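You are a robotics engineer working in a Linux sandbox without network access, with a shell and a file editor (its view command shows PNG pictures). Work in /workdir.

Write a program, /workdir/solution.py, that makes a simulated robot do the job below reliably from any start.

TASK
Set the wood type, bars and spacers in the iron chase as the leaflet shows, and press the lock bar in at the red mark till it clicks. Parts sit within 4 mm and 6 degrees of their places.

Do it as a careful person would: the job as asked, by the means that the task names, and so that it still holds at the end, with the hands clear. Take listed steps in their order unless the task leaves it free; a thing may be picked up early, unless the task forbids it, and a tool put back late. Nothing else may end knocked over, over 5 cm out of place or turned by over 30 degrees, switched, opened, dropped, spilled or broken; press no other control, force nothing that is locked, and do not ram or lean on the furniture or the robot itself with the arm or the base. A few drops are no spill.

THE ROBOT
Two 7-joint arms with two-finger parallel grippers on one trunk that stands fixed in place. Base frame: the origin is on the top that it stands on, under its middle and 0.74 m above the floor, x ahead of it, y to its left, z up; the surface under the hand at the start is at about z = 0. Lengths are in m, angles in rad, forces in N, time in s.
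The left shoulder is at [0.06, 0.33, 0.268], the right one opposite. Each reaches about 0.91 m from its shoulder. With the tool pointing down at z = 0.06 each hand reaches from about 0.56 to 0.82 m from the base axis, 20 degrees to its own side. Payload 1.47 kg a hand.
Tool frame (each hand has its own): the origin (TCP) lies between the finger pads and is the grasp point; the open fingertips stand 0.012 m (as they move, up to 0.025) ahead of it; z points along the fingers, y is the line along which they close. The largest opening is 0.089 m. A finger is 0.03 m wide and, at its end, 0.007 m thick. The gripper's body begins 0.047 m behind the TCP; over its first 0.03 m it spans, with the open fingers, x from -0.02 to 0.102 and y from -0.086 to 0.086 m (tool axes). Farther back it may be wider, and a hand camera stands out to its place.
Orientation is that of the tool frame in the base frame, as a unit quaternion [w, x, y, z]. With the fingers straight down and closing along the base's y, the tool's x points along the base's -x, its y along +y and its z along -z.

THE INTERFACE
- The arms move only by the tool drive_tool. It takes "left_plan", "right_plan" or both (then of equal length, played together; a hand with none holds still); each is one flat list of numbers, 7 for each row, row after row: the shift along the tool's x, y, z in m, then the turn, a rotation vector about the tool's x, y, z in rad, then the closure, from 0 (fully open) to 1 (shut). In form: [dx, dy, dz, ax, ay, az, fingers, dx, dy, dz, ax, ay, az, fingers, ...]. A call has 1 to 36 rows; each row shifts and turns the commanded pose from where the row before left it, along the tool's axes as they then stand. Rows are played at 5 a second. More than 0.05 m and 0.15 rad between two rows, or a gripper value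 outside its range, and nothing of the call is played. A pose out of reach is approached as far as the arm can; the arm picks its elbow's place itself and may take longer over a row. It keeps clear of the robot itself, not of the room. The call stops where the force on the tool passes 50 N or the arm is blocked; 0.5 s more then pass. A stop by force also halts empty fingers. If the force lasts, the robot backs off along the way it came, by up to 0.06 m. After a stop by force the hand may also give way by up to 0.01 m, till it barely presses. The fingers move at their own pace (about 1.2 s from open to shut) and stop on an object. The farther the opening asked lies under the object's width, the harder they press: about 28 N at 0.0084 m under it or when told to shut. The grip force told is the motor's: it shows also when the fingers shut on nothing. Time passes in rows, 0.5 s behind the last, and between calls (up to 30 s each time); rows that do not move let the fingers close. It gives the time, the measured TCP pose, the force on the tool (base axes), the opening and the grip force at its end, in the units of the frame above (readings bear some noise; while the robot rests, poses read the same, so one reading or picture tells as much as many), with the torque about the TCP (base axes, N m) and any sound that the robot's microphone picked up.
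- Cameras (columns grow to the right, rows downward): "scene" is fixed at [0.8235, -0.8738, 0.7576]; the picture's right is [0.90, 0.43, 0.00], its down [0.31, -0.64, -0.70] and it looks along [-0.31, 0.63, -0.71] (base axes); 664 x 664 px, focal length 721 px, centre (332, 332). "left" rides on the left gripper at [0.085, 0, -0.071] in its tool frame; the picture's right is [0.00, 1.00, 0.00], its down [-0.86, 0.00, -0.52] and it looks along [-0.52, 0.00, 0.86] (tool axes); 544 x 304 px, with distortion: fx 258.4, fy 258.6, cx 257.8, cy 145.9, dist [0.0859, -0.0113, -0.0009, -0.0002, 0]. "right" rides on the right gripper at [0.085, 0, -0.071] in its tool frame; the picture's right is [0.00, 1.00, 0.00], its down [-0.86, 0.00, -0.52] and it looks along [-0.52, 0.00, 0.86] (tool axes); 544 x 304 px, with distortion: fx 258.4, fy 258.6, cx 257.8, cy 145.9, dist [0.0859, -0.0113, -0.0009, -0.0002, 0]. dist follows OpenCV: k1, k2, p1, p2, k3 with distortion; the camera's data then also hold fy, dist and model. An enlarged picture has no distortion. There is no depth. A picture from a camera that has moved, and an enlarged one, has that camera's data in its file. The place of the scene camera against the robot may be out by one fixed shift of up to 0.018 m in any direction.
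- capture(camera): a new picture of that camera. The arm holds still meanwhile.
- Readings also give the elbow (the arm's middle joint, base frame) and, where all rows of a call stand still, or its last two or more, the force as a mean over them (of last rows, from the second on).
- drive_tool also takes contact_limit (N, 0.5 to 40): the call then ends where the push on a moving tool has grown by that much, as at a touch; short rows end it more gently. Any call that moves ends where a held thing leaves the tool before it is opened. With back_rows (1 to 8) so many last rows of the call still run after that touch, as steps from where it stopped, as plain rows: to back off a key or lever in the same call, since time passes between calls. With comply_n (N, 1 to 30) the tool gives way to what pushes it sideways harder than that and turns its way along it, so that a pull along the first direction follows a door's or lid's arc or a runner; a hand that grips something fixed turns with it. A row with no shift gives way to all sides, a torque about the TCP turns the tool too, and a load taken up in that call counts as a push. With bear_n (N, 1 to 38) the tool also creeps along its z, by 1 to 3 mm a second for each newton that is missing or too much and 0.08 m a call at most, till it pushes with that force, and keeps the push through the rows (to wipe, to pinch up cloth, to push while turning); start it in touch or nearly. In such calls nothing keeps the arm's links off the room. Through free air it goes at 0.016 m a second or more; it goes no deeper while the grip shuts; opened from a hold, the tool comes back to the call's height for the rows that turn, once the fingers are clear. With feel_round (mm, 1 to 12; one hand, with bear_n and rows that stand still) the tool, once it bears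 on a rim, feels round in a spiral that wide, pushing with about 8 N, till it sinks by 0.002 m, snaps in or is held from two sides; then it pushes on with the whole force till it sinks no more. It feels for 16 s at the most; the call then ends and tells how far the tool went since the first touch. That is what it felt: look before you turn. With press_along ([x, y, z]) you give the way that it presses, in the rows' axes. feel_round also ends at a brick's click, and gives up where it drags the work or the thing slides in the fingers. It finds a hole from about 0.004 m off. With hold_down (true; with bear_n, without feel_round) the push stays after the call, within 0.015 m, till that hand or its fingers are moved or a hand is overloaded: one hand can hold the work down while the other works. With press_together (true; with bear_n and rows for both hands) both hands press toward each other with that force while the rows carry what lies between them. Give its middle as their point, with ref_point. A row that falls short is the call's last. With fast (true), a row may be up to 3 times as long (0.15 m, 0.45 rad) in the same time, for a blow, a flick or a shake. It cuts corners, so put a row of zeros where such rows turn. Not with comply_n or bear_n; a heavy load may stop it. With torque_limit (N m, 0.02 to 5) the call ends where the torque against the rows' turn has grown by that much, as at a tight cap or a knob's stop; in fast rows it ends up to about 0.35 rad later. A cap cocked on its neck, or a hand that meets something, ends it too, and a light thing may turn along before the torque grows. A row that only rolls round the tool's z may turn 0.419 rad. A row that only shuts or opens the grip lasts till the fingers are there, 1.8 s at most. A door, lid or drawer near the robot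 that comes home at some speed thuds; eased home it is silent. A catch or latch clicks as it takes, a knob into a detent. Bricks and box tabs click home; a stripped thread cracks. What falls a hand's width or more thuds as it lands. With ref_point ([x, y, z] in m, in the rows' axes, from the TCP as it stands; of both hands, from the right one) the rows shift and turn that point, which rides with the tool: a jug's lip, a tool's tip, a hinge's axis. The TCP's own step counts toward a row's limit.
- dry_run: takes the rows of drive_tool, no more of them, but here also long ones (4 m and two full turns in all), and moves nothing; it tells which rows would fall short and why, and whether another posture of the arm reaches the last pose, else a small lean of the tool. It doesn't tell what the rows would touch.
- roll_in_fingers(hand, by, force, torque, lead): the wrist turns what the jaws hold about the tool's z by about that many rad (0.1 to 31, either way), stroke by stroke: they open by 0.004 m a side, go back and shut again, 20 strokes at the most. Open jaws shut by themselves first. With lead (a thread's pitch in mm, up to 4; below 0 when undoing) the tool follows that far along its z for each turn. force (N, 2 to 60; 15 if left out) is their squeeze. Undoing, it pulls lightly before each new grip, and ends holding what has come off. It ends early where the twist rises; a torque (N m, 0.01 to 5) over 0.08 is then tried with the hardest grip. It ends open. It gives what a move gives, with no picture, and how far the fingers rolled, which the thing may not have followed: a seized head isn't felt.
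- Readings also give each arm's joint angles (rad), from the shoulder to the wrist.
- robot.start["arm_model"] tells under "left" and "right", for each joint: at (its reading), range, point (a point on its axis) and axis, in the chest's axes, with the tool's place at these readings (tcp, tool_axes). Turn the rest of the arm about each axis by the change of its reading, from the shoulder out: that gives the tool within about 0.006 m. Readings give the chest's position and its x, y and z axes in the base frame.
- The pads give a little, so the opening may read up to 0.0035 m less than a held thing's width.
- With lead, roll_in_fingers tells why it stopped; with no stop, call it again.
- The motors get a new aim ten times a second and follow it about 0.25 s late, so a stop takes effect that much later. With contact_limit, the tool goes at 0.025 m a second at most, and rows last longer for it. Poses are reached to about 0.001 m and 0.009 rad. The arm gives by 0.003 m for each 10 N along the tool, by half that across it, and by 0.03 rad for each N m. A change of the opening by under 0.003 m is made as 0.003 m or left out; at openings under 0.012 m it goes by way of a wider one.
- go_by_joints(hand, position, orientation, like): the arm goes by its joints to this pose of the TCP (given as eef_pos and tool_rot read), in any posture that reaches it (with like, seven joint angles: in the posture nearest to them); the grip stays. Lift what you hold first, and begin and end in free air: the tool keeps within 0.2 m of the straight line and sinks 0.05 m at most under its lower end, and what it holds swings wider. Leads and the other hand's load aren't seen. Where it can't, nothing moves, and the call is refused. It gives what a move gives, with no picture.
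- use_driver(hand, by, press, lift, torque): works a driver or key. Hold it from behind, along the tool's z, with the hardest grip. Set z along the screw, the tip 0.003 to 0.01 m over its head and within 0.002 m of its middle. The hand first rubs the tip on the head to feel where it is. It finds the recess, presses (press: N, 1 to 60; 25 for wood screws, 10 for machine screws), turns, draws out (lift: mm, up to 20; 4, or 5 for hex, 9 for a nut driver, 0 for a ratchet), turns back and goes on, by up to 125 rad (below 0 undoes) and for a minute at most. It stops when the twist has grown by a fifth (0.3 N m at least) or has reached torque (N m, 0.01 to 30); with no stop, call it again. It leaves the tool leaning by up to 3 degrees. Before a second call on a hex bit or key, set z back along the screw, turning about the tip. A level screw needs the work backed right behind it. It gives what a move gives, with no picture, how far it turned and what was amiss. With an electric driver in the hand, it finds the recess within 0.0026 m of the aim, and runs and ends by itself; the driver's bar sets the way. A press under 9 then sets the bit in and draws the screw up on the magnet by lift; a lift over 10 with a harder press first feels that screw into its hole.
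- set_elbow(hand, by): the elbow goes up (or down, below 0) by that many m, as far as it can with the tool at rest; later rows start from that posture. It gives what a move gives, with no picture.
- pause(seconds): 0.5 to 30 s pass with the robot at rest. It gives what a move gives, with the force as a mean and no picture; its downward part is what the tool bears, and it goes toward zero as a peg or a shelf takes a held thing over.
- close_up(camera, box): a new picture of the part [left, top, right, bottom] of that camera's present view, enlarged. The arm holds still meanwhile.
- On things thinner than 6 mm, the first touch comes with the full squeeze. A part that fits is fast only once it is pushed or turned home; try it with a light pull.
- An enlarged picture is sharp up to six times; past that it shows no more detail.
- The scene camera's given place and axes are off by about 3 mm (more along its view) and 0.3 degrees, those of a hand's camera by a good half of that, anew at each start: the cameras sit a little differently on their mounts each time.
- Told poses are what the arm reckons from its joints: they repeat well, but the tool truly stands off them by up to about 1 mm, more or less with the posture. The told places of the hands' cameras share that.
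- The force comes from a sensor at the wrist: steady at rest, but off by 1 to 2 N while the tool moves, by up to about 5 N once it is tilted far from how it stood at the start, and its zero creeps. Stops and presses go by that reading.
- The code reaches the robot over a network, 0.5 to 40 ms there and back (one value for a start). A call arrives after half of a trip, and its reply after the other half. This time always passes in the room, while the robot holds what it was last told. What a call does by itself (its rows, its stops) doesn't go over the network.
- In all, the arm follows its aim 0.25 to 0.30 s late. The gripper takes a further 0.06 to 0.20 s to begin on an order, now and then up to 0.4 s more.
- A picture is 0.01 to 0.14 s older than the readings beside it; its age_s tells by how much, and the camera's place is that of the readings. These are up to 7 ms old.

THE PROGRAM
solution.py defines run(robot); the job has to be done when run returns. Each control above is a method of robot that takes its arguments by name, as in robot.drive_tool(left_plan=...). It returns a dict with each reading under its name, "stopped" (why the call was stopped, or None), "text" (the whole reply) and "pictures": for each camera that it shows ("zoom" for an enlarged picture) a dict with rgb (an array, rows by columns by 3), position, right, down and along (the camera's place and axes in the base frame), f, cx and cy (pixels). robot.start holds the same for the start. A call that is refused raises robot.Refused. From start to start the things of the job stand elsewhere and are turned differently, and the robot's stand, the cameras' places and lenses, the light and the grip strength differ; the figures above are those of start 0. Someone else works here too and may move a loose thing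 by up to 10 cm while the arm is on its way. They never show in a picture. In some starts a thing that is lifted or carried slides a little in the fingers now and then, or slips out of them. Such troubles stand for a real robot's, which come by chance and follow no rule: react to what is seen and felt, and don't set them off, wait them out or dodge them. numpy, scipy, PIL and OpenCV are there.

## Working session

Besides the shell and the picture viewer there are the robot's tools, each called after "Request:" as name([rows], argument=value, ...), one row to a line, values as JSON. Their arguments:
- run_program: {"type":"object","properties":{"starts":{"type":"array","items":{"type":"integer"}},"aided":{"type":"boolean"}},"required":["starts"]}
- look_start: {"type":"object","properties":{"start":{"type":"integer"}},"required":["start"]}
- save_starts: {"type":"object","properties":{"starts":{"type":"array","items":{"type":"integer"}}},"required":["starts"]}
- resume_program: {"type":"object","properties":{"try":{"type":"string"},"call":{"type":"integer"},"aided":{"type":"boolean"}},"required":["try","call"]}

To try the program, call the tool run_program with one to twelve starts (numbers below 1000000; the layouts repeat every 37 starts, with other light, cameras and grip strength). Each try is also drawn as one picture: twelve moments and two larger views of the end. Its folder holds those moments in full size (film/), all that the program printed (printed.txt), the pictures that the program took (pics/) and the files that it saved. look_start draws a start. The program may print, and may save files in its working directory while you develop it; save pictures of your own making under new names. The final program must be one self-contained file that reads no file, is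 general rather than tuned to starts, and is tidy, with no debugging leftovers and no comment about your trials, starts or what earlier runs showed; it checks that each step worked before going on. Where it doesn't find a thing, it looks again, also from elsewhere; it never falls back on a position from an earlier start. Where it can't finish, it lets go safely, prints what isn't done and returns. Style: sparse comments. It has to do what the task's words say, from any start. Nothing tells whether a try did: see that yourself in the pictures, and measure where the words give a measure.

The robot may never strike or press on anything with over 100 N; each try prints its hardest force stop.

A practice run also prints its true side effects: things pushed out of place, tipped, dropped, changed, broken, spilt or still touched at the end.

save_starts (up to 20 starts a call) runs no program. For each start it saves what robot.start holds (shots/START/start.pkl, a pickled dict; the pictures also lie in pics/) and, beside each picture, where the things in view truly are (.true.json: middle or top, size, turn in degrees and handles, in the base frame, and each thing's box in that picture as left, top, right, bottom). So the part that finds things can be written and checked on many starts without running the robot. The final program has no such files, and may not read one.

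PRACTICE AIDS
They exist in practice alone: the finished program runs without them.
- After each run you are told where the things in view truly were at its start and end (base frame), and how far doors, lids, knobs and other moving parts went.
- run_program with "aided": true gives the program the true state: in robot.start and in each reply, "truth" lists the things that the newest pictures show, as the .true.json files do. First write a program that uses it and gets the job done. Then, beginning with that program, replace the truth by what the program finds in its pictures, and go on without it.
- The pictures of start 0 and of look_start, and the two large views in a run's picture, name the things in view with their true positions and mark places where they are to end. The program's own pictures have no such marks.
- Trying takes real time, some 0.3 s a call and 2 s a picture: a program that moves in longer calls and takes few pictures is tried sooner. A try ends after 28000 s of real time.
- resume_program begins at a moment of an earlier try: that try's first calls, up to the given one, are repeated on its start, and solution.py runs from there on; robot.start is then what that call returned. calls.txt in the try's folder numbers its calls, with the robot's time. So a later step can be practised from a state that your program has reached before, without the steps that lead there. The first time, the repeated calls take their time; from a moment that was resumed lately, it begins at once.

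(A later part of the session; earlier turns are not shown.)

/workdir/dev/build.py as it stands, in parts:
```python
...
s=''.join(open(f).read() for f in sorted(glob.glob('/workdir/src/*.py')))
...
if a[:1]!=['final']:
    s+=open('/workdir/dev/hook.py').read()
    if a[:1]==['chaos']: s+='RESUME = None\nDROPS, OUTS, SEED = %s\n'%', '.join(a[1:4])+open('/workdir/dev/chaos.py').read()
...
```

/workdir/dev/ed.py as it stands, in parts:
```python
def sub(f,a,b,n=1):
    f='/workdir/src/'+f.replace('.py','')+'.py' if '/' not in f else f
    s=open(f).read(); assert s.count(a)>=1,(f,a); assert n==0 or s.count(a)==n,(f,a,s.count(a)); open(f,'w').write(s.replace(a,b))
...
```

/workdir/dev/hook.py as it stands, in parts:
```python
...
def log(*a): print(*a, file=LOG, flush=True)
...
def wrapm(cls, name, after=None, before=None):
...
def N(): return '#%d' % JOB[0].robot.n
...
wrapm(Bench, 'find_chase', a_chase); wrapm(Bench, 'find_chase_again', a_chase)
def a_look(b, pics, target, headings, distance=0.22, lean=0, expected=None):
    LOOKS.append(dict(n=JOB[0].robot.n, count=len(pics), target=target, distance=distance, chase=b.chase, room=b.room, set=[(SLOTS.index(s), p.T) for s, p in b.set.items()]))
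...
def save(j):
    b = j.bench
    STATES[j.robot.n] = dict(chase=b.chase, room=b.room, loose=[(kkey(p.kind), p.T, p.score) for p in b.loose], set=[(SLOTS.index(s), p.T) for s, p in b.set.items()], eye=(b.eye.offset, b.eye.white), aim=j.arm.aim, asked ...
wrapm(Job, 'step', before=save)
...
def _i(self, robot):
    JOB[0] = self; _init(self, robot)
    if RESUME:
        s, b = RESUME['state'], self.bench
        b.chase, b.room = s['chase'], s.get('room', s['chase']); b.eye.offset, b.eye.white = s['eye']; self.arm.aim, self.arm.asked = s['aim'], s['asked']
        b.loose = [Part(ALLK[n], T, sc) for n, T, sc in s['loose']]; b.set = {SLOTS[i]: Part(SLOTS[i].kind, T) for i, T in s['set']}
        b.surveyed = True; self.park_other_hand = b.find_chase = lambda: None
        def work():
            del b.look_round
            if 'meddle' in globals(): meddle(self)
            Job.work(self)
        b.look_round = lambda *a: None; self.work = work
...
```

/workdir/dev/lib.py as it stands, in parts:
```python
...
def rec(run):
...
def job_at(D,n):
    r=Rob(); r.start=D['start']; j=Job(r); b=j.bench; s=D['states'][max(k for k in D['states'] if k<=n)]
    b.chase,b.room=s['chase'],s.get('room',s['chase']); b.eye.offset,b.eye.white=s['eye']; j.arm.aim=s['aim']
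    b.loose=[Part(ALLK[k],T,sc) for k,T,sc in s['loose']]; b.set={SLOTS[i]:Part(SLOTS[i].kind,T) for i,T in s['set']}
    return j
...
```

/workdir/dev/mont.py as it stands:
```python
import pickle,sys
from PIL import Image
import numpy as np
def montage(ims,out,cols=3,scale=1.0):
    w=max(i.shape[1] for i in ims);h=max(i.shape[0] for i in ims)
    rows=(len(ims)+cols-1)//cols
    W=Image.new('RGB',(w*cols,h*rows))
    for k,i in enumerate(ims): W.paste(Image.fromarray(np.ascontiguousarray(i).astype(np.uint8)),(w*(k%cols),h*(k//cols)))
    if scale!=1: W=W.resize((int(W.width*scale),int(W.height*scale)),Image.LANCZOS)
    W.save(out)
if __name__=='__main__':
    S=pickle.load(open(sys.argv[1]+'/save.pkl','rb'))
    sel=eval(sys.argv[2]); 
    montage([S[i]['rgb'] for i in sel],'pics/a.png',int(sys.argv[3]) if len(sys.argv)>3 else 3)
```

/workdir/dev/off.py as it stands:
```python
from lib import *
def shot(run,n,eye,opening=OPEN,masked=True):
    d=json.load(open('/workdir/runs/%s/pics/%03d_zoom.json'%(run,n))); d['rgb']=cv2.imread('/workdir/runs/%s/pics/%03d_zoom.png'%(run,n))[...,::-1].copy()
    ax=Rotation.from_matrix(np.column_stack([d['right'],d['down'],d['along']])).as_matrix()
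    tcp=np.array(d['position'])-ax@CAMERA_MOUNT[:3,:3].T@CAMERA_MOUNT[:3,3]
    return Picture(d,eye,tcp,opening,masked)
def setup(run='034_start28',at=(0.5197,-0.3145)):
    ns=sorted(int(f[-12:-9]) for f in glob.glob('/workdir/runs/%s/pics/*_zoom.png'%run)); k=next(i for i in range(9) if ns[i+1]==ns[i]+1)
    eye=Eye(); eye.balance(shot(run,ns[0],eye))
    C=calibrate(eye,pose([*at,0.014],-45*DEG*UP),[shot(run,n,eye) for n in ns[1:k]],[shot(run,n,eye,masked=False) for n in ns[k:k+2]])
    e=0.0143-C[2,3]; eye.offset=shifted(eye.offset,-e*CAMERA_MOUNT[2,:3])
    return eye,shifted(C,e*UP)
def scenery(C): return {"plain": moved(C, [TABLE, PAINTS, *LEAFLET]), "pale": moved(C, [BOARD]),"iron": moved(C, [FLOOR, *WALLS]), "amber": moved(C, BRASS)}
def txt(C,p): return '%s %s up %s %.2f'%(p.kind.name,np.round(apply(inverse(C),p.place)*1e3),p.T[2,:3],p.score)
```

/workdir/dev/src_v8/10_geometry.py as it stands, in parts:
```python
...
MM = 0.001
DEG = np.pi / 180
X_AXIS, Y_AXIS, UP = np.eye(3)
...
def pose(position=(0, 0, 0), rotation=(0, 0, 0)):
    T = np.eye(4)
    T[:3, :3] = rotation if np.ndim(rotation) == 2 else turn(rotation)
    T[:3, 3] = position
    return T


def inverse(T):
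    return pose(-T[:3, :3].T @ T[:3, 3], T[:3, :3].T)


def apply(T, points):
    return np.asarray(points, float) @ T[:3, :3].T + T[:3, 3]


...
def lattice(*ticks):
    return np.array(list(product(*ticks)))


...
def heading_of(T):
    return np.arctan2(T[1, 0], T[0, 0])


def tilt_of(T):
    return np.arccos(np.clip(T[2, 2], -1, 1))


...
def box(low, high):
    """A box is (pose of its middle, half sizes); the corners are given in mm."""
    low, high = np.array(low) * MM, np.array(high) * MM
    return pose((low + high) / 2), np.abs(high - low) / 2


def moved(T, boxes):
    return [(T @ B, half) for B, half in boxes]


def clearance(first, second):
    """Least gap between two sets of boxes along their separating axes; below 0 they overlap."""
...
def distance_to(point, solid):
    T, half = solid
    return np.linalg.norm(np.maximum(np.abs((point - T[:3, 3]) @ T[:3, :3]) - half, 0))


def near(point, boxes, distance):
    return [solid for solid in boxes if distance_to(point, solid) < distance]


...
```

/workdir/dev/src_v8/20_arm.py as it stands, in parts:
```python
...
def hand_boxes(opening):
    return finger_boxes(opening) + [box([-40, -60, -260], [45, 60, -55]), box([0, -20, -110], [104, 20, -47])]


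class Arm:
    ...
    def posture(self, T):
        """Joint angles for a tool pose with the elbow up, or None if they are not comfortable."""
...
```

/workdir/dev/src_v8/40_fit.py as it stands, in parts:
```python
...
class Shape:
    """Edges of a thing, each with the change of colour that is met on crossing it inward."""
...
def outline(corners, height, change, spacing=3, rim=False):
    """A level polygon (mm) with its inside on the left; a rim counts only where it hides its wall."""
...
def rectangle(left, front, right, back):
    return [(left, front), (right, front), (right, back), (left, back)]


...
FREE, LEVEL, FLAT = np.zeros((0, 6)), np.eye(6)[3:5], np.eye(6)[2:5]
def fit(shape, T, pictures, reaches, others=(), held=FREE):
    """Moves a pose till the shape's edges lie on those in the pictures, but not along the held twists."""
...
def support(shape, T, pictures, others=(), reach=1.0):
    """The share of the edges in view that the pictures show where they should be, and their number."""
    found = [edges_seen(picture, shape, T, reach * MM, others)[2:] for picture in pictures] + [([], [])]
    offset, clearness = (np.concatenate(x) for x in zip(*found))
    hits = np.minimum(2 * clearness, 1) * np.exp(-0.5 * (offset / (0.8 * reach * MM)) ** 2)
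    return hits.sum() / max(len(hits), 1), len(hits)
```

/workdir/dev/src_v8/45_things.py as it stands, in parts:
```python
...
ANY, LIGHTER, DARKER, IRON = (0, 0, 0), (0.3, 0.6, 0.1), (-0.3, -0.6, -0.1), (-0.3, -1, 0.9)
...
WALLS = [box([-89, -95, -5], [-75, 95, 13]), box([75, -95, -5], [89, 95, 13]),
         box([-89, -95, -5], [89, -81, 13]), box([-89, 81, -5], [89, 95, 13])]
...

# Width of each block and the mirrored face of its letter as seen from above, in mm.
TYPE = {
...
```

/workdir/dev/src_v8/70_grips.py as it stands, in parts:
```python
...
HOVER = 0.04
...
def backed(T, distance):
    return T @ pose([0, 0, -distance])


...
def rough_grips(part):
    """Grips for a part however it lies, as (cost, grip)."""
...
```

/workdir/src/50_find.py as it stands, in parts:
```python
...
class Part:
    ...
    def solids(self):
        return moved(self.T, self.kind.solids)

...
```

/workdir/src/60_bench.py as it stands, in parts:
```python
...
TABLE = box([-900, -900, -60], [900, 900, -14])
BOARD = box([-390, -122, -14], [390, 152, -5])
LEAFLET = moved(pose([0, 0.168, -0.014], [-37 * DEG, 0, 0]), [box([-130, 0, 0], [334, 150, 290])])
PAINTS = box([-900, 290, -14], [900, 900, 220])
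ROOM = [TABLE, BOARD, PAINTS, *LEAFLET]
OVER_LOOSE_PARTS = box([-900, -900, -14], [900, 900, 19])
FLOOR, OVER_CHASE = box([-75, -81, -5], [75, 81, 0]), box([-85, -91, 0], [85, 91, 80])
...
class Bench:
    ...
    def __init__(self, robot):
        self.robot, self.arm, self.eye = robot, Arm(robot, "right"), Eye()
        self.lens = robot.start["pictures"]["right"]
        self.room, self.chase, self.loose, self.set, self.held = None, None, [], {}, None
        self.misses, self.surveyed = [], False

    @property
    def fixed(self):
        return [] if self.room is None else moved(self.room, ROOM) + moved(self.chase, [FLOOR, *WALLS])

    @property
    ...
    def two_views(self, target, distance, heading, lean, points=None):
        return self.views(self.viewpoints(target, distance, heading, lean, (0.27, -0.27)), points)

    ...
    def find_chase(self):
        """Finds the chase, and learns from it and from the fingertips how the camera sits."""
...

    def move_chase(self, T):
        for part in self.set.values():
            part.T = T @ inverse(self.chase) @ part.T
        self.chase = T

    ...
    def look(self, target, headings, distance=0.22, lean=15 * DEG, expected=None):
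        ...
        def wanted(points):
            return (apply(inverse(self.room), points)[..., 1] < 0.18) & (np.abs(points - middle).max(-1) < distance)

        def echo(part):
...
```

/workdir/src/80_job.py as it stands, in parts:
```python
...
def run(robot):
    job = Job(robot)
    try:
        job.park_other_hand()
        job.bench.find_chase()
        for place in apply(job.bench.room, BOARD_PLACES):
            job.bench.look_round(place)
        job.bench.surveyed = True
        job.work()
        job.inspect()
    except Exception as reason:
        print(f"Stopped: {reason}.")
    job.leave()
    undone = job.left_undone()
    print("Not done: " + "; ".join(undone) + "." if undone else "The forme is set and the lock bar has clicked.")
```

View /workdir/runs/039_start36/pics/000_scene.png

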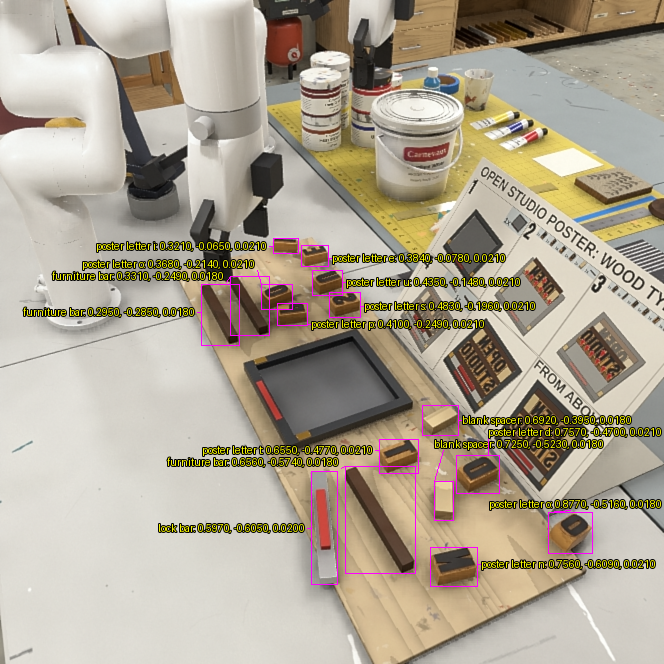

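View /workdir/dev/o3.png

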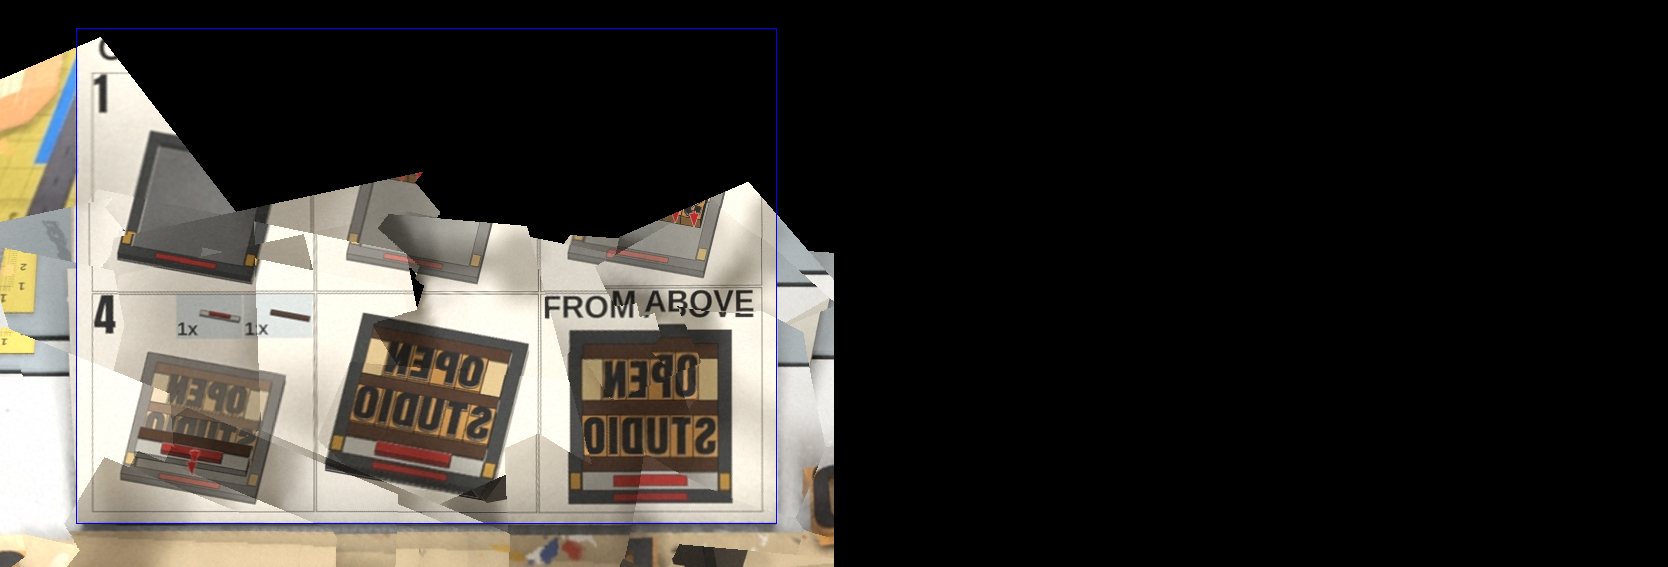

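```bash
cd /workdir; cp -r src dev/src_v9; cat dev/ed.py; grep -n "ROOM\|LEAFLET\|distance_to" src/*.py dev/chaos.py | cut -c1-170; cat src/20_arm.py | sed -n 1,110p
```

```text
def sub(f,a,b,n=1):
    f='/workdir/src/'+f.replace('.py','')+'.py' if '/' not in f else f
    s=open(f).read(); assert s.count(a)>=1,(f,a); assert n==0 or s.count(a)==n,(f,a,s.count(a)); open(f,'w').write(s.replace(a,b))
def between(f,a,b,new):
    f='/workdir/src/'+f.replace('.py','')+'.py' if '/' not in f else f
    s=open(f).read(); i=s.index(a); j=s.index(b,i) if b else len(s); open(f,'w').write(s[:i]+new+s[j:])
src/10_geometry.py:113:def distance_to(point, solid):
src/10_geometry.py:119:    return [solid for solid in boxes if distance_to(point, solid) < distance]
src/60_bench.py:7:LEAFLET = moved(pose([0, 0.168, -0.014], [-37 * DEG, 0, 0]), [box([-130, 0, 0], [334, 150, 290])])
src/60_bench.py:9:ROOM = [TABLE, BOARD, PAINTS, *LEAFLET]
src/60_bench.py:32:        return [] if self.room is None else moved(self.room, ROOM) + moved(self.chase, [FLOOR, *WALLS])
src/60_bench.py:37:        return {"plain": moved(self.room, [TABLE, PAINTS, *LEAFLET]), "pale": moved(self.room, [BOARD]),
src/70_grips.py:83:        tight = min(sum(np.exp(-distance_to(hold + way, solid) / 0.012) for solid in others) for hold in holds)

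# ---------------------------------------------------------------- the arm

OPEN = 0.089
FINGER_HALF_WIDTH = 15.5 * MM
FINGER_THIN, FINGER_THICK, FINGER_STEP = 7 * MM, 14 * MM, 8.4 * MM
CAMERA_MOUNT = pose([0.085, 0, -0.071], turn([0, -0.5432, 0]) @ turn(np.pi / 2 * UP))


def tip_ahead(opening):
    """How far the fingertips stand ahead of the TCP; they swing on 55 mm links."""
    return np.sqrt(0.055 ** 2 - (opening / 2 - 0.0089) ** 2) - 0.03


def finger_boxes(opening):
    y, z, x = opening / 2 / MM, tip_ahead(opening) / MM, FINGER_HALF_WIDTH / MM
    steps = ((FINGER_THIN / MM, 0, 10), (FINGER_THICK / MM, FINGER_STEP / MM, 50), (24, 42, 62), (42, 58, 100))
    return [box([-x, side * y, z - back], [x, side * (y + thick), z - front])
            for side in (-1, 1) for thick, front, back in steps]


def hand_boxes(opening):
    return finger_boxes(opening) + [box([-40, -60, -260], [45, 60, -55]), box([0, -20, -110], [104, 20, -47])]


class Arm:
    """Moves one hand and keeps track of the pose that it was last told."""

    def __init__(self, robot, side):
        self.robot, self.side, self.reply = robot, side, robot.start
        model = robot.start["arm_model"][side]
        chest = pose(robot.start["chest position"], np.array(robot.start["chest axes"]).T)
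        self.zero, self.limits = np.array(model["at"]), np.array(model["range"])
        self.points, self.axes = apply(chest, model["point"]), np.array(model["axis"]) @ chest[:3, :3].T
        self.tool = chest @ pose(model["tcp"], np.array(model["tool_axes"]).T)
        self.shoulder = self.points[0]
        self.aim, self.asked, self.clicks = self.measured, self.opening, 0

    def read(self, name):
        return np.array(self.reply[f"{self.side}_{name}"], float)

    @property
    def measured(self):
        return pose(self.read("eef_pos"), Rotation.from_quat(np.roll(self.read("tool_rot"), -1)).as_matrix())

    @property
    def opening(self):
        return float(self.read("grip_width"))

    def azimuth(self, point):
        return np.arctan2(point[1] - self.shoulder[1], point[0] - self.shoulder[0])

    def forward(self, q):
        T, points, axes = np.eye(4), [], []
        for point, axis, angle in zip(self.points, self.axes, q - self.zero):
            points.append(apply(T, point))
            axes.append(T[:3, :3] @ axis)
            R = turn(axis * angle)
            T = T @ pose(point - R @ point, R)
        return T @ self.tool, np.array(points), np.array(axes)

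    def posture(self, T):
        """Joint angles for a tool pose with the elbow up, or None if they are not comfortable."""
        back = T[:3, 3] - 0.247 * T[:3, 2] - self.shoulder
        wrist = back - 0.076 * unit(back - (back @ T[:3, 2]) * T[:3, 2])
        out, ahead = np.linalg.norm((T[:3, 3] - self.shoulder)[:2]), min(T[0, 3], back[0] + self.shoulder[0])
        if out < 0.175 or ahead < 0.15 or not 0.12 < np.linalg.norm(wrist) < 0.655:
            return None
        azimuth = np.arctan2(back[1], back[0])
        q = np.array([azimuth, 0.4, 0, 1.7, 0, 1.0, wrap(azimuth - self.twist_and_lean(T)[0])])
        free = [0, 1, 3, 4, 5, 6]
        for _ in range(30):
            now, points, axes = self.forward(q)
            error = np.r_[T[:3, 3] - now[:3, 3], 0.3 * cv2.Rodrigues(T[:3, :3] @ now[:3, :3].T)[0].ravel()]
            if np.linalg.norm(error) < 0.0005:
                margin = np.array([0.2, 0.2, 0.2, 0.06, 0.2, 0.2, 0.2])
                inside = np.all((q > self.limits[:, 0] + margin) & (q < self.limits[:, 1] - margin))
                return q if inside and q[3] > 0.5 and abs(q[4]) < 1.7 else None
            J = np.hstack([np.cross(axes, now[:3, 3] - points), 0.3 * axes])[free].T
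            step = J.T @ np.linalg.solve(J @ J.T + 1e-5 * np.eye(6), error)
            q[free] += step * min(1, 0.5 / np.abs(step).max())
        return None

    @staticmethod
    def twist_and_lean(T):
        """Splits an orientation into a heading and the lean (a rotation vector) that follows it."""
        axis = np.cross(-UP, T[:3, 2])
        lean = unit(axis) * np.arccos(np.clip(-T[2, 2], -1, 1))
        return heading_of(turn(-lean) @ T[:3, :3]), lean

    def winding(self, T, q):
        """How far the wrist is wound at a pose, given joint angles near it."""
        roughly = 0.0 if q is None else q[6]
        return roughly + wrap(self.azimuth(T[:3, 3]) - self.twist_and_lean(T)[0] - roughly)

    def way(self, start, goal, step, wind=False):
        """Poses along a straight line; with wind the wrist turns the way that its range allows."""
        (h0, lean0), (h1, lean1) = self.twist_and_lean(start), self.twist_and_lean(goal)
        spin = wrap(h1 - h0)
        if wind:
            swing = self.azimuth(goal[:3, 3]) - self.azimuth(start[:3, 3])
            spin = swing - self.winding(goal, self.posture(goal)) + self.winding(start, self.read("joint angles"))
        way = goal[:3, 3] - start[:3, 3]
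        count = int(np.ceil(max(np.linalg.norm(way) / step, (abs(spin) + np.linalg.norm(lean1 - lean0)) / 0.13, 1)))
        return [pose(start[:3, 3] + t * way, turn(lean0 + t * (lean1 - lean0)) @ pointing_down(h0 + t * spin))
                for t in np.arange(1, count + 1) / count]

    def play(self, poses, **options):
        """Drives through the poses; tells whether a call was stopped."""
        closure = float(np.clip(1 - self.asked / OPEN, 0, 1))
```

```bash
cd /workdir/dev; python3 - <<'E'
from ed import *
sub('10_geometry','''    return np.linalg.norm(np.maximum(np.abs((point - T[:3, 3]) @ T[:3, :3]) - half, 0))''','''    return np.linalg.norm(np.maximum(np.abs((point - T[:3, 3]) @ T[:3, :3]) - half, 0), axis=-1)''')
sub('45_things','''# Width of each block''','''# The leaflet's frame lies on the middle of its last drawing, with z toward the reader.
DRAWING = Shape([], outline(rectangle(-48.7, -51.9, 48.7, 51.9), 0, DARKER))
LEAFLET, LEAFLET_SLOPE = box([-346, -72, -150], [78, 236, 2]), 60 * DEG * X_AXIS

# Width of each block''')
sub('60_bench','''LEAFLET = moved(pose([0, 0.168, -0.014], [-37 * DEG, 0, 0]), [box([-130, 0, 0], [334, 150, 290])])
PAINTS = box([-900, 290, -14], [900, 900, 220])
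ROOM = [TABLE, BOARD, PAINTS, *LEAFLET]
''','''PAINTS = box([-900, 290, -14], [900, 900, 220])
LEAFLET_ZONE = moved(pose([0, 0.156, -0.014], LEAFLET_SLOPE), [box([-135, 0, -150], [355, 310, 0])])
''')
sub('60_bench','''        self.misses, self.surveyed = [], False

    @property
    def fixed(self):
        return [] if self.room is None else moved(self.room, ROOM) + moved(self.chase, [FLOOR, *WALLS])
''','''        self.leaflet, self.misses, self.surveyed = LEAFLET_ZONE, [], False

    @property
    def fixed(self):
        if self.room is None:
            return []
        return moved(self.room, [TABLE, BOARD, PAINTS, *self.leaflet]) + moved(self.chase, [FLOOR, *WALLS])
''')
sub('60_bench','[TABLE, PAINTS, *LEAFLET]','[TABLE, PAINTS, *self.leaflet]')
sub('60_bench','''    def move_chase(self, T):''','''    def find_leaflet(self):
        """Narrows the zone that the hand keeps out of to where the leaflet stands."""
        places = lattice(np.arange(200, 300, 12), np.arange(180, 230, 8), [47.5]) * MM
        middle, heading = apply(self.room, places.mean(0)), heading_of(self.room) - 90 * DEG
        for distance, lean in ((0.26, -15 * DEG), (0.32, 0), (0.22, 0)):
            pictures = self.two_views(middle, distance, heading, lean)
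            fits = [fit(DRAWING, self.room @ pose(place, LEAFLET_SLOPE), pictures, (9, 6, 4, 3, 2, 1.5, 1), held=FLAT)
                    for place in places]
            T = max(fits, key=lambda T: np.prod(support(DRAWING, T, pictures)))
            share, count = support(DRAWING, T, pictures, reach=1.5)
            if share > 0.75 and count > 1.5 * len(DRAWING.points):
                self.leaflet = moved(inverse(self.room) @ T, [LEAFLET])
                return

    def move_chase(self, T):''')
sub('60_bench','''            return (apply(inverse(self.room), points)[..., 1] < 0.18) & (np.abs(points - middle).max(-1) < distance)
''','''            local = apply(inverse(self.room), points)
            printed = (distance_to(local, *self.leaflet) < MM) & (local[..., 2] > 0)
            return (local[..., 1] < 0.24) & ~printed & (np.abs(points - middle).max(-1) < distance)
''')
sub('80_job','''        job.bench.find_chase()
''','''        job.bench.find_chase()
        job.bench.find_leaflet()
''')
sub('/workdir/dev/hook.py','''def a_look(b''','''def a_leaf(b, r):
    T = b.leaflet[0][0] @ inverse(LEAFLET[0]); log(N(), 'leaflet', 'NOT FOUND' if b.leaflet is LEAFLET_ZONE else '%s yaw %.1f' % (T[:3, 3] * 1e3, heading_of(T) / DEG))
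wrapm(Bench, 'find_leaflet', a_leaf)
def a_look(b''')
sub('/workdir/dev/hook.py','dict(chase=b.chase, room=b.room, loose','dict(leaflet=b.leaflet, chase=b.chase, room=b.room, loose')
sub('/workdir/dev/hook.py','self.park_other_hand = b.find_chase = lambda: None',"b.leaflet = s.get('leaflet', b.leaflet); self.park_other_hand = b.find_chase = b.find_leaflet = lambda: None")
sub('/workdir/dev/off.py','*LEAFLET]','*LEAFLET_ZONE]')
E
cat lib.py; cat ev.sh; python3 build.py
```

```text
import sys,glob,pickle,time,json; sys.path.insert(0,'/workdir/dev')
from mont import montage
for _f in sorted(glob.glob('/workdir/src/*.py')): exec(compile(open(_f).read(),_f,'exec'))
np.set_printoptions(precision=2,suppress=True,linewidth=200)
RUNS=sorted(glob.glob('/workdir/runs/00[89]_start*'),key=lambda r:int(r.split('start')[1]))
def undist(d):
    if 'dist' not in d: return d
    K=np.array([[d['f'],0,d['cx']-.5],[0,d['fy'],d['cy']-.5],[0,0,1]]); K2=K.copy(); K2[1,1]=d['f']
    e=dict(d); e['rgb']=cv2.undistort(d['rgb'],K,np.array(d['dist']),None,K2); return e
def load(run,eye):
    D=pickle.load(open(run+'/save.pkl','rb')); P=[]
    for d in D['pics']:
        p=Picture(undist(d),eye,d['tool'][:3,3],d['opening']); p.tag=d['tag']; P.append(p)
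    return D,P
def dots(im,px,col,s=1):
    for u in px:
        if np.all(np.abs(u)<5000): cv2.circle(im,(int((u[0]+.5)*s*16-8),int((u[1]+.5)*s*16-8)),10,col,-1,cv2.LINE_AA,4)
def big(p,s=1): return cv2.resize(p.rgb,None,fx=s,fy=s,interpolation=cv2.INTER_CUBIC).copy()
def kind_of(t):
    n=t['name']
    return KINDS[n[-1].upper()] if 'letter' in n else KINDS['spacer'] if 'spacer' in n else KINDS['lock'] if 'lock' in n else KINDS['bar'] if 'bar' in n else None
def truth_pose(t): return pose(t['centre'],[0,0,t['yaw']*DEG])
def draw(im,p,shape,T,col=(0,255,0),s=1,others=()):
    X,g,o,w=edges_seen(p,shape,T,0.001,others)
    if len(X): dots(im,p.pixels(X),col,s)
def rundir(r): return (glob.glob('/workdir/runs/%s'%r) or sorted(glob.glob('/workdir/runs/%s*'%r)))[-1]
def rec(run):
    run=rundir(run); D=pickle.load(open(run+'/rec.pkl','rb')); eye=Eye()
    if isinstance(D,tuple): D=dict(start=D[0],rec=D[1],first=0,looks=[],states={int(f[-7:-4]):pickle.load(open(f,'rb')) for f in sorted(glob.glob(run+'/state_*.pkl'))})
    S=D['states']; R=dict(enumerate(D['rec'],D['first']+1))
    if S: eye.offset,eye.white=S[min(S)]['eye']
    P={}; op=D['start']['right_grip_width']; tcp=np.array(D['start']['right_eef_pos'])
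    for i,(n,k,r) in R.items():
        if 'right_grip_width' in r: op=r['right_grip_width']; tcp=np.array(r['right_eef_pos'])
        if n=='close_up' and k['camera']=='right' and r: P[i]=Picture(r['pictures']['zoom'],eye,tcp,op); P[i].truth=r.get('truth')
    return R,P,S,D
class Rob: pass
def kkey(k): return k.name if k.name != 'block' else 'block' + BLOCKS[k].name
ALLK = {**KINDS, **{'block'+n:KINDS[n] for n in 'OEI'}}
def job_at(D,n):
    r=Rob(); r.start=D['start']; j=Job(r); b=j.bench; s=D['states'][max(k for k in D['states'] if k<=n)]
    b.chase,b.room=s['chase'],s.get('room',s['chase']); b.eye.offset,b.eye.white=s['eye']; j.arm.aim=s['aim']
    b.loose=[Part(ALLK[k],T,sc) for k,T,sc in s['loose']]; b.set={SLOTS[i]:Part(SLOTS[i].kind,T) for i,T in s['set']}
    return j
def show(ims,cols=2,name='o'):
    h=max(i.shape[0] for i in ims); w=max(i.shape[1] for i in ims); rows=-(-len(ims)//cols); out=np.zeros((rows*h,cols*w,3),np.uint8)
    for k,i in enumerate(ims): out[k//cols*h:k//cols*h+i.shape[0],k%cols*w:k%cols*w+i.shape[1]]=i
    cv2.imwrite('/workdir/dev/%s.png'%name,out[...,::-1])
def wire(im,p,boxes,col,s=1):
    for T,h in boxes:
        c=p.pixels(apply(T,CORNERS*h))
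        for i in range(8):
            for b in (1,2,4):
                if i&b==0: cv2.line(im,tuple(((c[i]+.5)*s*16-8).astype(int)),tuple(((c[i|b]+.5)*s*16-8).astype(int)),col,1,cv2.LINE_AA,4)
#!/bin/bash
# events of runs: ev.sh PREFIX [width]
for d in /workdir/runs/$1*; do echo "== $(basename $d) $(grep real $d/log.txt)"; grep -hE 'CHAOS [dt]|TROUBLE|STRAY|hunt|dragged|Trace|HOPELESS|left the tool|REFUSED' $d/log.txt | sed 's/inspect \([0-9/]*\).*STRAY/\1 STRAY/; s/TRUE-EST//; s/  */ /g' | cut -c1-${2:-110}; done
2106 lines
```

Request:
run_program(starts=[36,30,7], aided=true)

```text
start 36: the program ran to its end; ended at 1081 s after 591 calls; force stops 0; side effects: none; picture: runs/040_start36/film.png
truly, at the start (base frame, m): furniture bar middle [0.331, -0.249, 0.018], turned -45.0 degrees; blank spacer middle [0.692, -0.395, 0.018], turned 144.0 degrees; poster letter o middle [0.877, -0.516, 0.018], turned 148.0 degrees; poster letter p middle [0.41, -0.249, 0.021], turned -59.0 degrees; poster letter e middle [0.384, -0.078, 0.021], turned -48.0 degrees; poster letter n middle [0.756, -0.609, 0.021], turned 124.0 degrees; blank spacer middle [0.725, -0.523, 0.018], turned -167.0 degrees; furniture bar middle [0.656, -0.574, 0.018], turned -45.0 degrees; poster letter s middle [0.483, -0.196, 0.021], turned -47.0 degrees; poster letter t middle [0.655, -0.477, 0.021], turned -45.0 degrees; poster letter u middle [0.435, -0.148, 0.021], turned -41.0 degrees; poster letter d middle [0.757, -0.47, 0.021], turned -42.0 degrees; poster letter i middle [0.321, -0.065, 0.021], turned 103.0 degrees; poster letter o middle [0.368, -0.214, 0.021], turned -37.0 degrees; furniture bar middle [0.295, -0.285, 0.018], turned -45.0 degrees; lock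 bar middle [0.597, -0.605, 0.02], turned -65.0 degrees
truly, at the end (base frame, m): furniture bar middle [0.528, -0.378, 0.023], turned 135.0 degrees; blank spacer middle [0.504, -0.311, 0.023], turned -45.0 degrees; poster letter o middle [0.877, -0.516, 0.018], turned 148.0 degrees; poster letter p middle [0.557, -0.363, 0.026], turned -45.0 degrees; poster letter e middle [0.539, -0.346, 0.026], turned -45.0 degrees; poster letter n middle [0.521, -0.328, 0.026], turned -45.0 degrees; blank spacer middle [0.593, -0.399, 0.023], turned -45.0 degrees; furniture bar middle [0.571, -0.334, 0.023], turned -45.0 degrees; poster letter s middle [0.483, -0.196, 0.021], turned -47.0 degrees; poster letter t middle [0.655, -0.477, 0.021], turned -45.0 degrees; poster letter u middle [0.435, -0.148, 0.021], turned -41.0 degrees; poster letter d middle [0.757, -0.47, 0.021], turned -42.0 degrees; poster letter i middle [0.321, -0.065, 0.021], turned 103.0 degrees; poster letter o middle [0.576, -0.382, 0.026], turned -45.0 degrees; furniture bar middle [0.295, -0.285, 0.018], turned -45.0 degrees; lock bar middle [0.597, -0.605, 0.02], turned -65.0 degrees
Setback: the O cannot be taken.
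Setback: the O cannot be taken.
Setback: the O cannot be taken.
Setback: the O cannot be taken.
Setback: the O cannot be taken.
Setback: the O cannot be taken.
Setback: the O cannot be taken.
Setback: the O cannot be taken.
Setback: the O cannot be taken.
Setback: the O cannot be taken.
Setback: the O cannot be taken.
Setback: the O cannot be taken.
Setback: the O cannot be taken.
Setback: the O cannot be taken.
Setback: the O cannot be taken.
Setback: the O cannot be taken.
Setback: the O cannot be taken.
Setback: the O cannot be taken.
Setback: the O cannot be taken.
Setback: the O cannot be taken.
Setback: the O cannot be taken.
Setback: the O cannot be taken.
Setback: the O cannot be taken.
Setback: the O cannot be taken.
Setback: the O cannot be taken.
Stopped: a step failed again and again.
Not done: the O (part 9) is not in its place; the I (part 10) is not in its place; the D (part 11) is not in its place; the U (part 12) is not in its place; the T (part 13) is not in its place; the S (part 14) is not in its place; the bar (part 15) is not in its place; the lock (part 16) is not in its place; the lock bar has not clicked.

start 30: the program ran to its end; ended at 1146 s after 645 calls; force stops 0; side effects: none; picture: runs/040_start30/film.png
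truly, at the start (base frame, m): furniture bar middle [0.296, -0.214, 0.018], turned -45.0 degrees; blank spacer middle [0.674, -0.387, 0.018], turned -47.0 degrees; poster letter o middle [0.795, -0.512, 0.021], turned -156.0 degrees; poster letter p middle [0.393, -0.215, 0.021], turned -45.0 degrees; poster letter e middle [0.314, -0.091, 0.021], turned 137.0 degrees; poster letter n middle [0.734, -0.587, 0.021], turned -140.0 degrees; blank spacer middle [0.668, -0.489, 0.018], turned -39.0 degrees; furniture bar middle [0.621, -0.539, 0.018], turned -45.0 degrees; poster letter s middle [0.448, -0.161, 0.021], turned -47.0 degrees; poster letter t middle [0.6, -0.45, 0.021], turned 3.0 degrees; poster letter u middle [0.199, -0.041, 0.013], turned -95.0 degrees; poster letter d middle [0.722, -0.435, 0.021], turned -42.0 degrees; poster letter i middle [0.239, -0.107, 0.021], turned -86.0 degrees; poster letter o middle [0.34, -0.139, 0.021], turned 6.0 degrees; furniture bar middle [0.26, -0.25, 0.018], turned -45.0 degrees; lock bar middle [0.568, -0.602, 0.02], turned 118.0 degrees
truly, at the end (base frame, m): furniture bar middle [0.493, -0.342, 0.023], turned -45.0 degrees; blank spacer middle [0.469, -0.275, 0.023], turned -45.0 degrees; poster letter o middle [0.428, -0.32, 0.026], turned -45.0 degrees; poster letter p middle [0.522, -0.328, 0.026], turned -45.0 degrees; poster letter e middle [0.504, -0.31, 0.026], turned -45.0 degrees; poster letter n middle [0.486, -0.292, 0.026], turned -45.0 degrees; blank spacer middle [0.559, -0.365, 0.023], turned -45.0 degrees; furniture bar middle [0.536, -0.299, 0.023], turned -45.0 degrees; poster letter s middle [0.512, -0.405, 0.026], turned -45.0 degrees; poster letter t middle [0.494, -0.387, 0.026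], turned -45.0 degrees; poster letter u middle [0.476, -0.368, 0.026], turned -45.0 degrees; poster letter d middle [0.457, -0.349, 0.026], turned -45.0 degrees; poster letter i middle [0.442, -0.335, 0.026], turned -45.0 degrees; poster letter o middle [0.541, -0.347, 0.026], turned -45.0 degrees; furniture bar middle [0.449, -0.386, 0.023], turned -45.0 degrees; lock bar middle [0.435, -0.399, 0.025], turned 135.0 degrees
Setback: the E is no longer where it was.
Setback: the fingers missed the U.
The forme is set and the lock bar has clicked.

start 7: the program ran to its end; ended at 938 s after 553 calls; force stops 0; side effects: none; picture: runs/040_start7/film.png
truly, at the start (base frame, m): furniture bar middle [0.293, -0.155, 0.018], turned 137.0 degrees; blank spacer middle [0.682, -0.325, 0.018], turned 161.0 degrees; poster letter o middle [0.88, -0.456, 0.02], turned -5.0 degrees; poster letter p middle [0.436, -0.214, 0.021], turned 165.0 degrees; poster letter e middle [0.315, -0.04, 0.021], turned 130.0 degrees; poster letter n middle [0.751, -0.502, 0.021], turned -44.0 degrees; blank spacer middle [0.707, -0.471, 0.018], turned 68.0 degrees; furniture bar middle [0.641, -0.472, 0.018], turned -40.0 degrees; poster letter s middle [0.494, -0.155, 0.021], turned 45.0 degrees; poster letter t middle [0.655, -0.406, 0.021], turned -45.0 degrees; poster letter u middle [0.373, -0.054, 0.021], turned 47.0 degrees; poster letter d middle [0.757, -0.4, 0.021], turned -42.0 degrees; poster letter i middle [0.332, -0.083, 0.021], turned -45.0 degrees; poster letter o middle [0.358, -0.137, 0.021], turned 125.0 degrees; furniture bar middle [0.295, -0.214, 0.018], turned -45.0 degrees; lock bar middle [0.59, -0.564, 0.019], turned -173.0 degrees
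truly, at the end (base frame, m): furniture bar middle [0.484, -0.35, 0.023], turned 135.0 degrees; blank spacer middle [0.505, -0.24, 0.023], turned -45.0 degrees; poster letter o middle [0.463, -0.286, 0.026], turned -45.0 degrees; poster letter p middle [0.557, -0.293, 0.026], turned -45.0 degrees; poster letter e middle [0.54, -0.275, 0.026], turned -45.0 degrees; poster letter n middle [0.522, -0.257, 0.026], turned -45.0 degrees; blank spacer middle [0.594, -0.329, 0.023], turned -45.0 degrees; furniture bar middle [0.571, -0.263, 0.023], turned -45.0 degrees; poster letter s middle [0.548, -0.371, 0.026], turned -45.0 degrees; poster letter t middle [0.53, -0.352, 0.026], turned -45.0 degrees; poster letter u middle [0.512, -0.334, 0.026], turned -45.0 degrees; poster letter d middle [0.492, -0.315, 0.026], turned -45.0 degrees; poster letter i middle [0.478, -0.3, 0.026], turned -45.0 degrees; poster letter o middle [0.576, -0.312, 0.026], turned 135.0 degrees; furniture bar middle [0.528, -0.307, 0.023], turned -45.0 degrees; lock bar middle [0.47, -0.364, 0.025], turned 135.0 degrees
The forme is set and the lock bar has clicked.
```

```bash
cd /workdir/dev; grep -h "leaflet" ../runs/040_*/log.txt; grep -A6 "SLOT 8" ../runs/040_start36/log.txt | head -14 | cut -c1-200; grep -A8 "SLOT 8" ../runs/040_start7/log.txt | head -24 | cut -c1-200
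python3 - <<'E'
from ed import *
sub('/workdir/dev/lib.py',"j.arm.aim=s['aim']","j.arm.aim=s['aim']; b.leaflet=s.get('leaflet',b.leaflet); b.surveyed=True")
E
cat > p1.py <<'E'
from lib import *
R,P,S,D=rec('040_start36')
n=max(S); j=job_at(D,n); b=j.bench
O=[p for p in b.loose if p.kind.name=='O'][0]
print(O.place, apply(inverse(b.room),O.place)*1e3, O.T[:3,:3], tilt_of(O.T)/DEG, O.score, b.arm.shoulder)
print(D['start']['arm_model']['right'])
G=list(rough_grips(O)); print(len(G))
from collections import Counter
c=Counter()
for cost,g in G:
    tool=O.T@g.approach
    lean=round((180-tilt_of(tool)/DEG)/5)*5
    ok=all(b.arm.posture(T) is not None for T in (tool,backed(tool,HOVER)))
    ok0=b.arm.posture(tool) is not None
    cl=clearance(moved(tool,hand_boxes(g.width)),near(O.place,b.solids(but=O),.2))>1.5*MM
    c[round(g.width*1e3),lean,ok0,ok,bool(cl)]+=1
for k in sorted(c): print(k,c[k])
E
OMP_NUM_THREADS=1 python3 p1.py
```

```text
#26 leaflet [245.8 203.5  47.5] yaw -3.1
#26 leaflet [233.9 189.4  47.5] yaw 0.1
#26 leaflet [221.8 203.9  47.5] yaw 0.5
#295 t=535 SLOT 8 O(345,161,5 t16 0.89) loose 8 TRUE-EST [-0.2 -0.2 -1.4] yaw 0 tilt 17
   #295 touched O None TRUE-EST [-0.2 -0.2 -1.4] yaw 0 tilt 17
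   #295 dislodge TROUBLE the O cannot be taken
#299 round [267.3 157.7   0.1] 8 lock(210,-100,6 t0 0.79) T(159,31,6 t0 0.73) I(-367,86,7 t0 0.79) bar(-230,-88,3 t0 0.89) S(-160,109,7 t0 0.81) U(-228,109,7 t0 0.82) D(228,108,7 t0 0.76) O(345,161,4 
#299 recovered
#307 t=552 SLOT 8 O(345,161,5 t17 0.88) loose 8 TRUE-EST [-0.2 -0.1 -1.2] yaw 0 tilt 17
   #307 touched O None TRUE-EST [-0.2 -0.1 -1.2] yaw 0 tilt 17
   #307 dislodge TROUBLE the O cannot be taken
#311 round [363.1  85.2   0.1] 8 lock(210,-100,6 t0 0.79) T(159,31,6 t0 0.73) I(-367,86,7 t0 0.79) bar(-230,-88,3 t0 0.89) S(-160,109,7 t0 0.81) U(-228,109,7 t0 0.82) D(228,108,7 t0 0.76) O(345,161,6 
#311 recovered
#319 t=574 SLOT 8 O(345,161,5 t17 0.89) loose 8 TRUE-EST [-0.2 -0.1 -1.1] yaw 0 tilt 17
   #319 touched O None TRUE-EST [-0.2 -0.1 -1.1] yaw 0 tilt 17
   #319 dislodge TROUBLE the O cannot be taken
#323 round [266.4 158.    0.1] 8 lock(210,-100,6 t0 0.79) T(159,31,6 t0 0.73) I(-367,86,7 t0 0.79) bar(-230,-88,3 t0 0.89) S(-160,109,7 t0 0.81) U(-228,109,7 t0 0.82) D(228,108,7 t0 0.75) O(345,161,4 
#280 t=487 SLOT 8 O(355,155,7 t20 0.88) loose 8 TRUE-EST [-0.7  0.1 -0.7] yaw 0 tilt 20
   #286 picked O open 51 width 45.0 read 45.2 lean 38 TRUE-EST [-0.5  0.1 -0.5] yaw 0 tilt 20
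      #288 drive cont=3.0 row 13 touch  [-0.2, -0.6, 0.5]
   #290 released [  51.1 -245.4   -1.5] [  0.2  -0.1 134.9]
   #290 staged [  50.  -245.    -2.5] [  0.   0. 135.]
#294 t=516 SLOT 8 O(51,-246,-2 t0 0.80) loose 8 TRUE-EST [-0.  -0.1  0.3] yaw -0 tilt 0
   #300 picked O open 63 width 45.0 read 44.8 lean 0 TRUE-EST [-0.1  0.6  0.3] yaw -0 tilt 0
   #302 held [0. 0. 0.] [0. 0. 0.] 0.77 TRUE-EST [-0.1  0.  -0.6] yaw 0 tilt 0
   #307 released [  0.  -10.9   0.2] [-0.1  0.1 -0.1]
   #313 pushed 8 back [0.  1.2] opening 0
   #317 inspect 9/9 O(0.3,1.3,-0.1|0.95) TRUE-EST [-0.8 -0.5  0.2] yaw 0 tilt 0 
      #319 go_by    [-0.4, -0.8, 0.2]
#322 t=559 SLOT 9 I(-296,31,7 t0 0.87) loose 7 TRUE-EST [-1.  -0.4  0.3] yaw -0 tilt 0
   #328 picked I open 40 width 14.0 read 14.0 lean 0 TRUE-EST [-0.7  0.   0.3] yaw -0 tilt 0
[ 0.88 -0.52  0.02] [345.16 161.02   3.82] [[-0.85 -0.5   0.17]
 [ 0.53 -0.82  0.2 ]
 [ 0.04  0.26  0.96]] 15.453282816133473 0.838548040349051 [ 0.06 -0.33  0.27]
{'at': [-1.19381, -0.38694, 0.75381, 2.15688, 0.2721, 1.28352, 2.58448], 'range': [[-3.05433, 3.05433], [-2.02458, 2.05949], [-3.05433, 3.05433], [-0.05236, 3.15905], [-3.05433, 3.05433], [-1.65806, 3.10669], [-3.05433, 3.05433]], 'point': [[0.06, -0.33, 0.0], [0.06, -0.33, 0.0], [0.0193, -0.2272, 0.2714], [0.0658, -0.247, 0.2858], [0.3735, -0.4141, 0.2605], [0.3735, -0.4141, 0.2605], [0.438, -0.4544, 0.1635]], 'axis': [[0.0, 0.0, 1.0], [0.9298, 0.3681, 0.0], [-0.1389, 0.3508, 0.9261], [0.4446, 0.8577, -0.2582], [0.814, -0.5072, -0.2831], [0.5287, 0.8488, -0.0005], [0.0, -0.0006, -1.0]], 'slides': [False, False, False, False, False, False, False], 'tcp': [0.4381, -0.4545, 0.0137], 'tool_axes': [[-1.0, -0.0001, 0.0], [-0.0001, 1.0, -0.0006], [0.0, -0.0006, -1.0]]}
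4652
(27, 0, False, False, False) 99
(27, 0, False, False, True) 13
(27, 5, False, False, False) 43
(27, 5, False, False, True) 1
(27, 10, False, False, False) 40
(27, 10, False, False, True) 4
(27, 15, False, False, False) 343
(27, 15, False, False, True) 43
(27, 20, False, False, False) 41
(27, 20, False, False, True) 3
(27, 25, False, False, False) 39
(27, 25, False, False, True) 3
(27, 30, False, False, False) 282
(27, 30, False, False, True) 56
(27, 35, False, False, False) 243
(27, 35, False, False, True) 55
(27, 35, True, True, False) 18
(27, 40, False, False, False) 86
(27, 40, False, False, True) 16
(27, 40, True, True, False) 17
(27, 40, True, True, True) 1
(27, 45, False, False, False) 220
(27, 45, False, False, True) 38
(27, 45, True, True, False) 24
(27, 45, True, True, True) 8
(27, 50, False, False, False) 79
(27, 50, False, False, True) 7
(27, 55, False, False, False) 215
(27, 55, False, False, True) 35
(27, 55, True, False, False) 17
(27, 55, True, False, True) 3
(27, 55, True, True, False) 14
(27, 55, True, True, True) 6
(27, 60, False, False, False) 32
(27, 60, False, False, True) 8
(45, 10, False, False, False) 42
(45, 15, False, False, False) 522
(45, 15, False, False, True) 42
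(45, 20, False, False, False) 258
(45, 20, False, False, True) 30
(45, 25, False, False, False) 287
(45, 25, False, False, True) 25
(45, 30, False, False, False) 106
(45, 30, False, False, True) 30
(45, 30, True, True, False) 8
(45, 35, False, False, False) 202
(45, 35, False, False, True) 24
(45, 35, True, True, False) 32
(45, 40, False, False, False) 228
(45, 40, False, False, True) 14
(45, 40, True, True, False) 44
(45, 45, False, False, False) 179
(45, 45, False, False, True) 7
(45, 45, True, True, False) 70
(45, 50, False, False, False) 81
(45, 50, False, False, True) 9
(45, 50, True, False, False) 8
(45, 50, True, True, False) 20
(45, 55, False, False, False) 96
(45, 55, True, True, False) 52
(45, 60, False, False, False) 28
(45, 60, True, True, False) 14
(45, 65, False, False, False) 42
```

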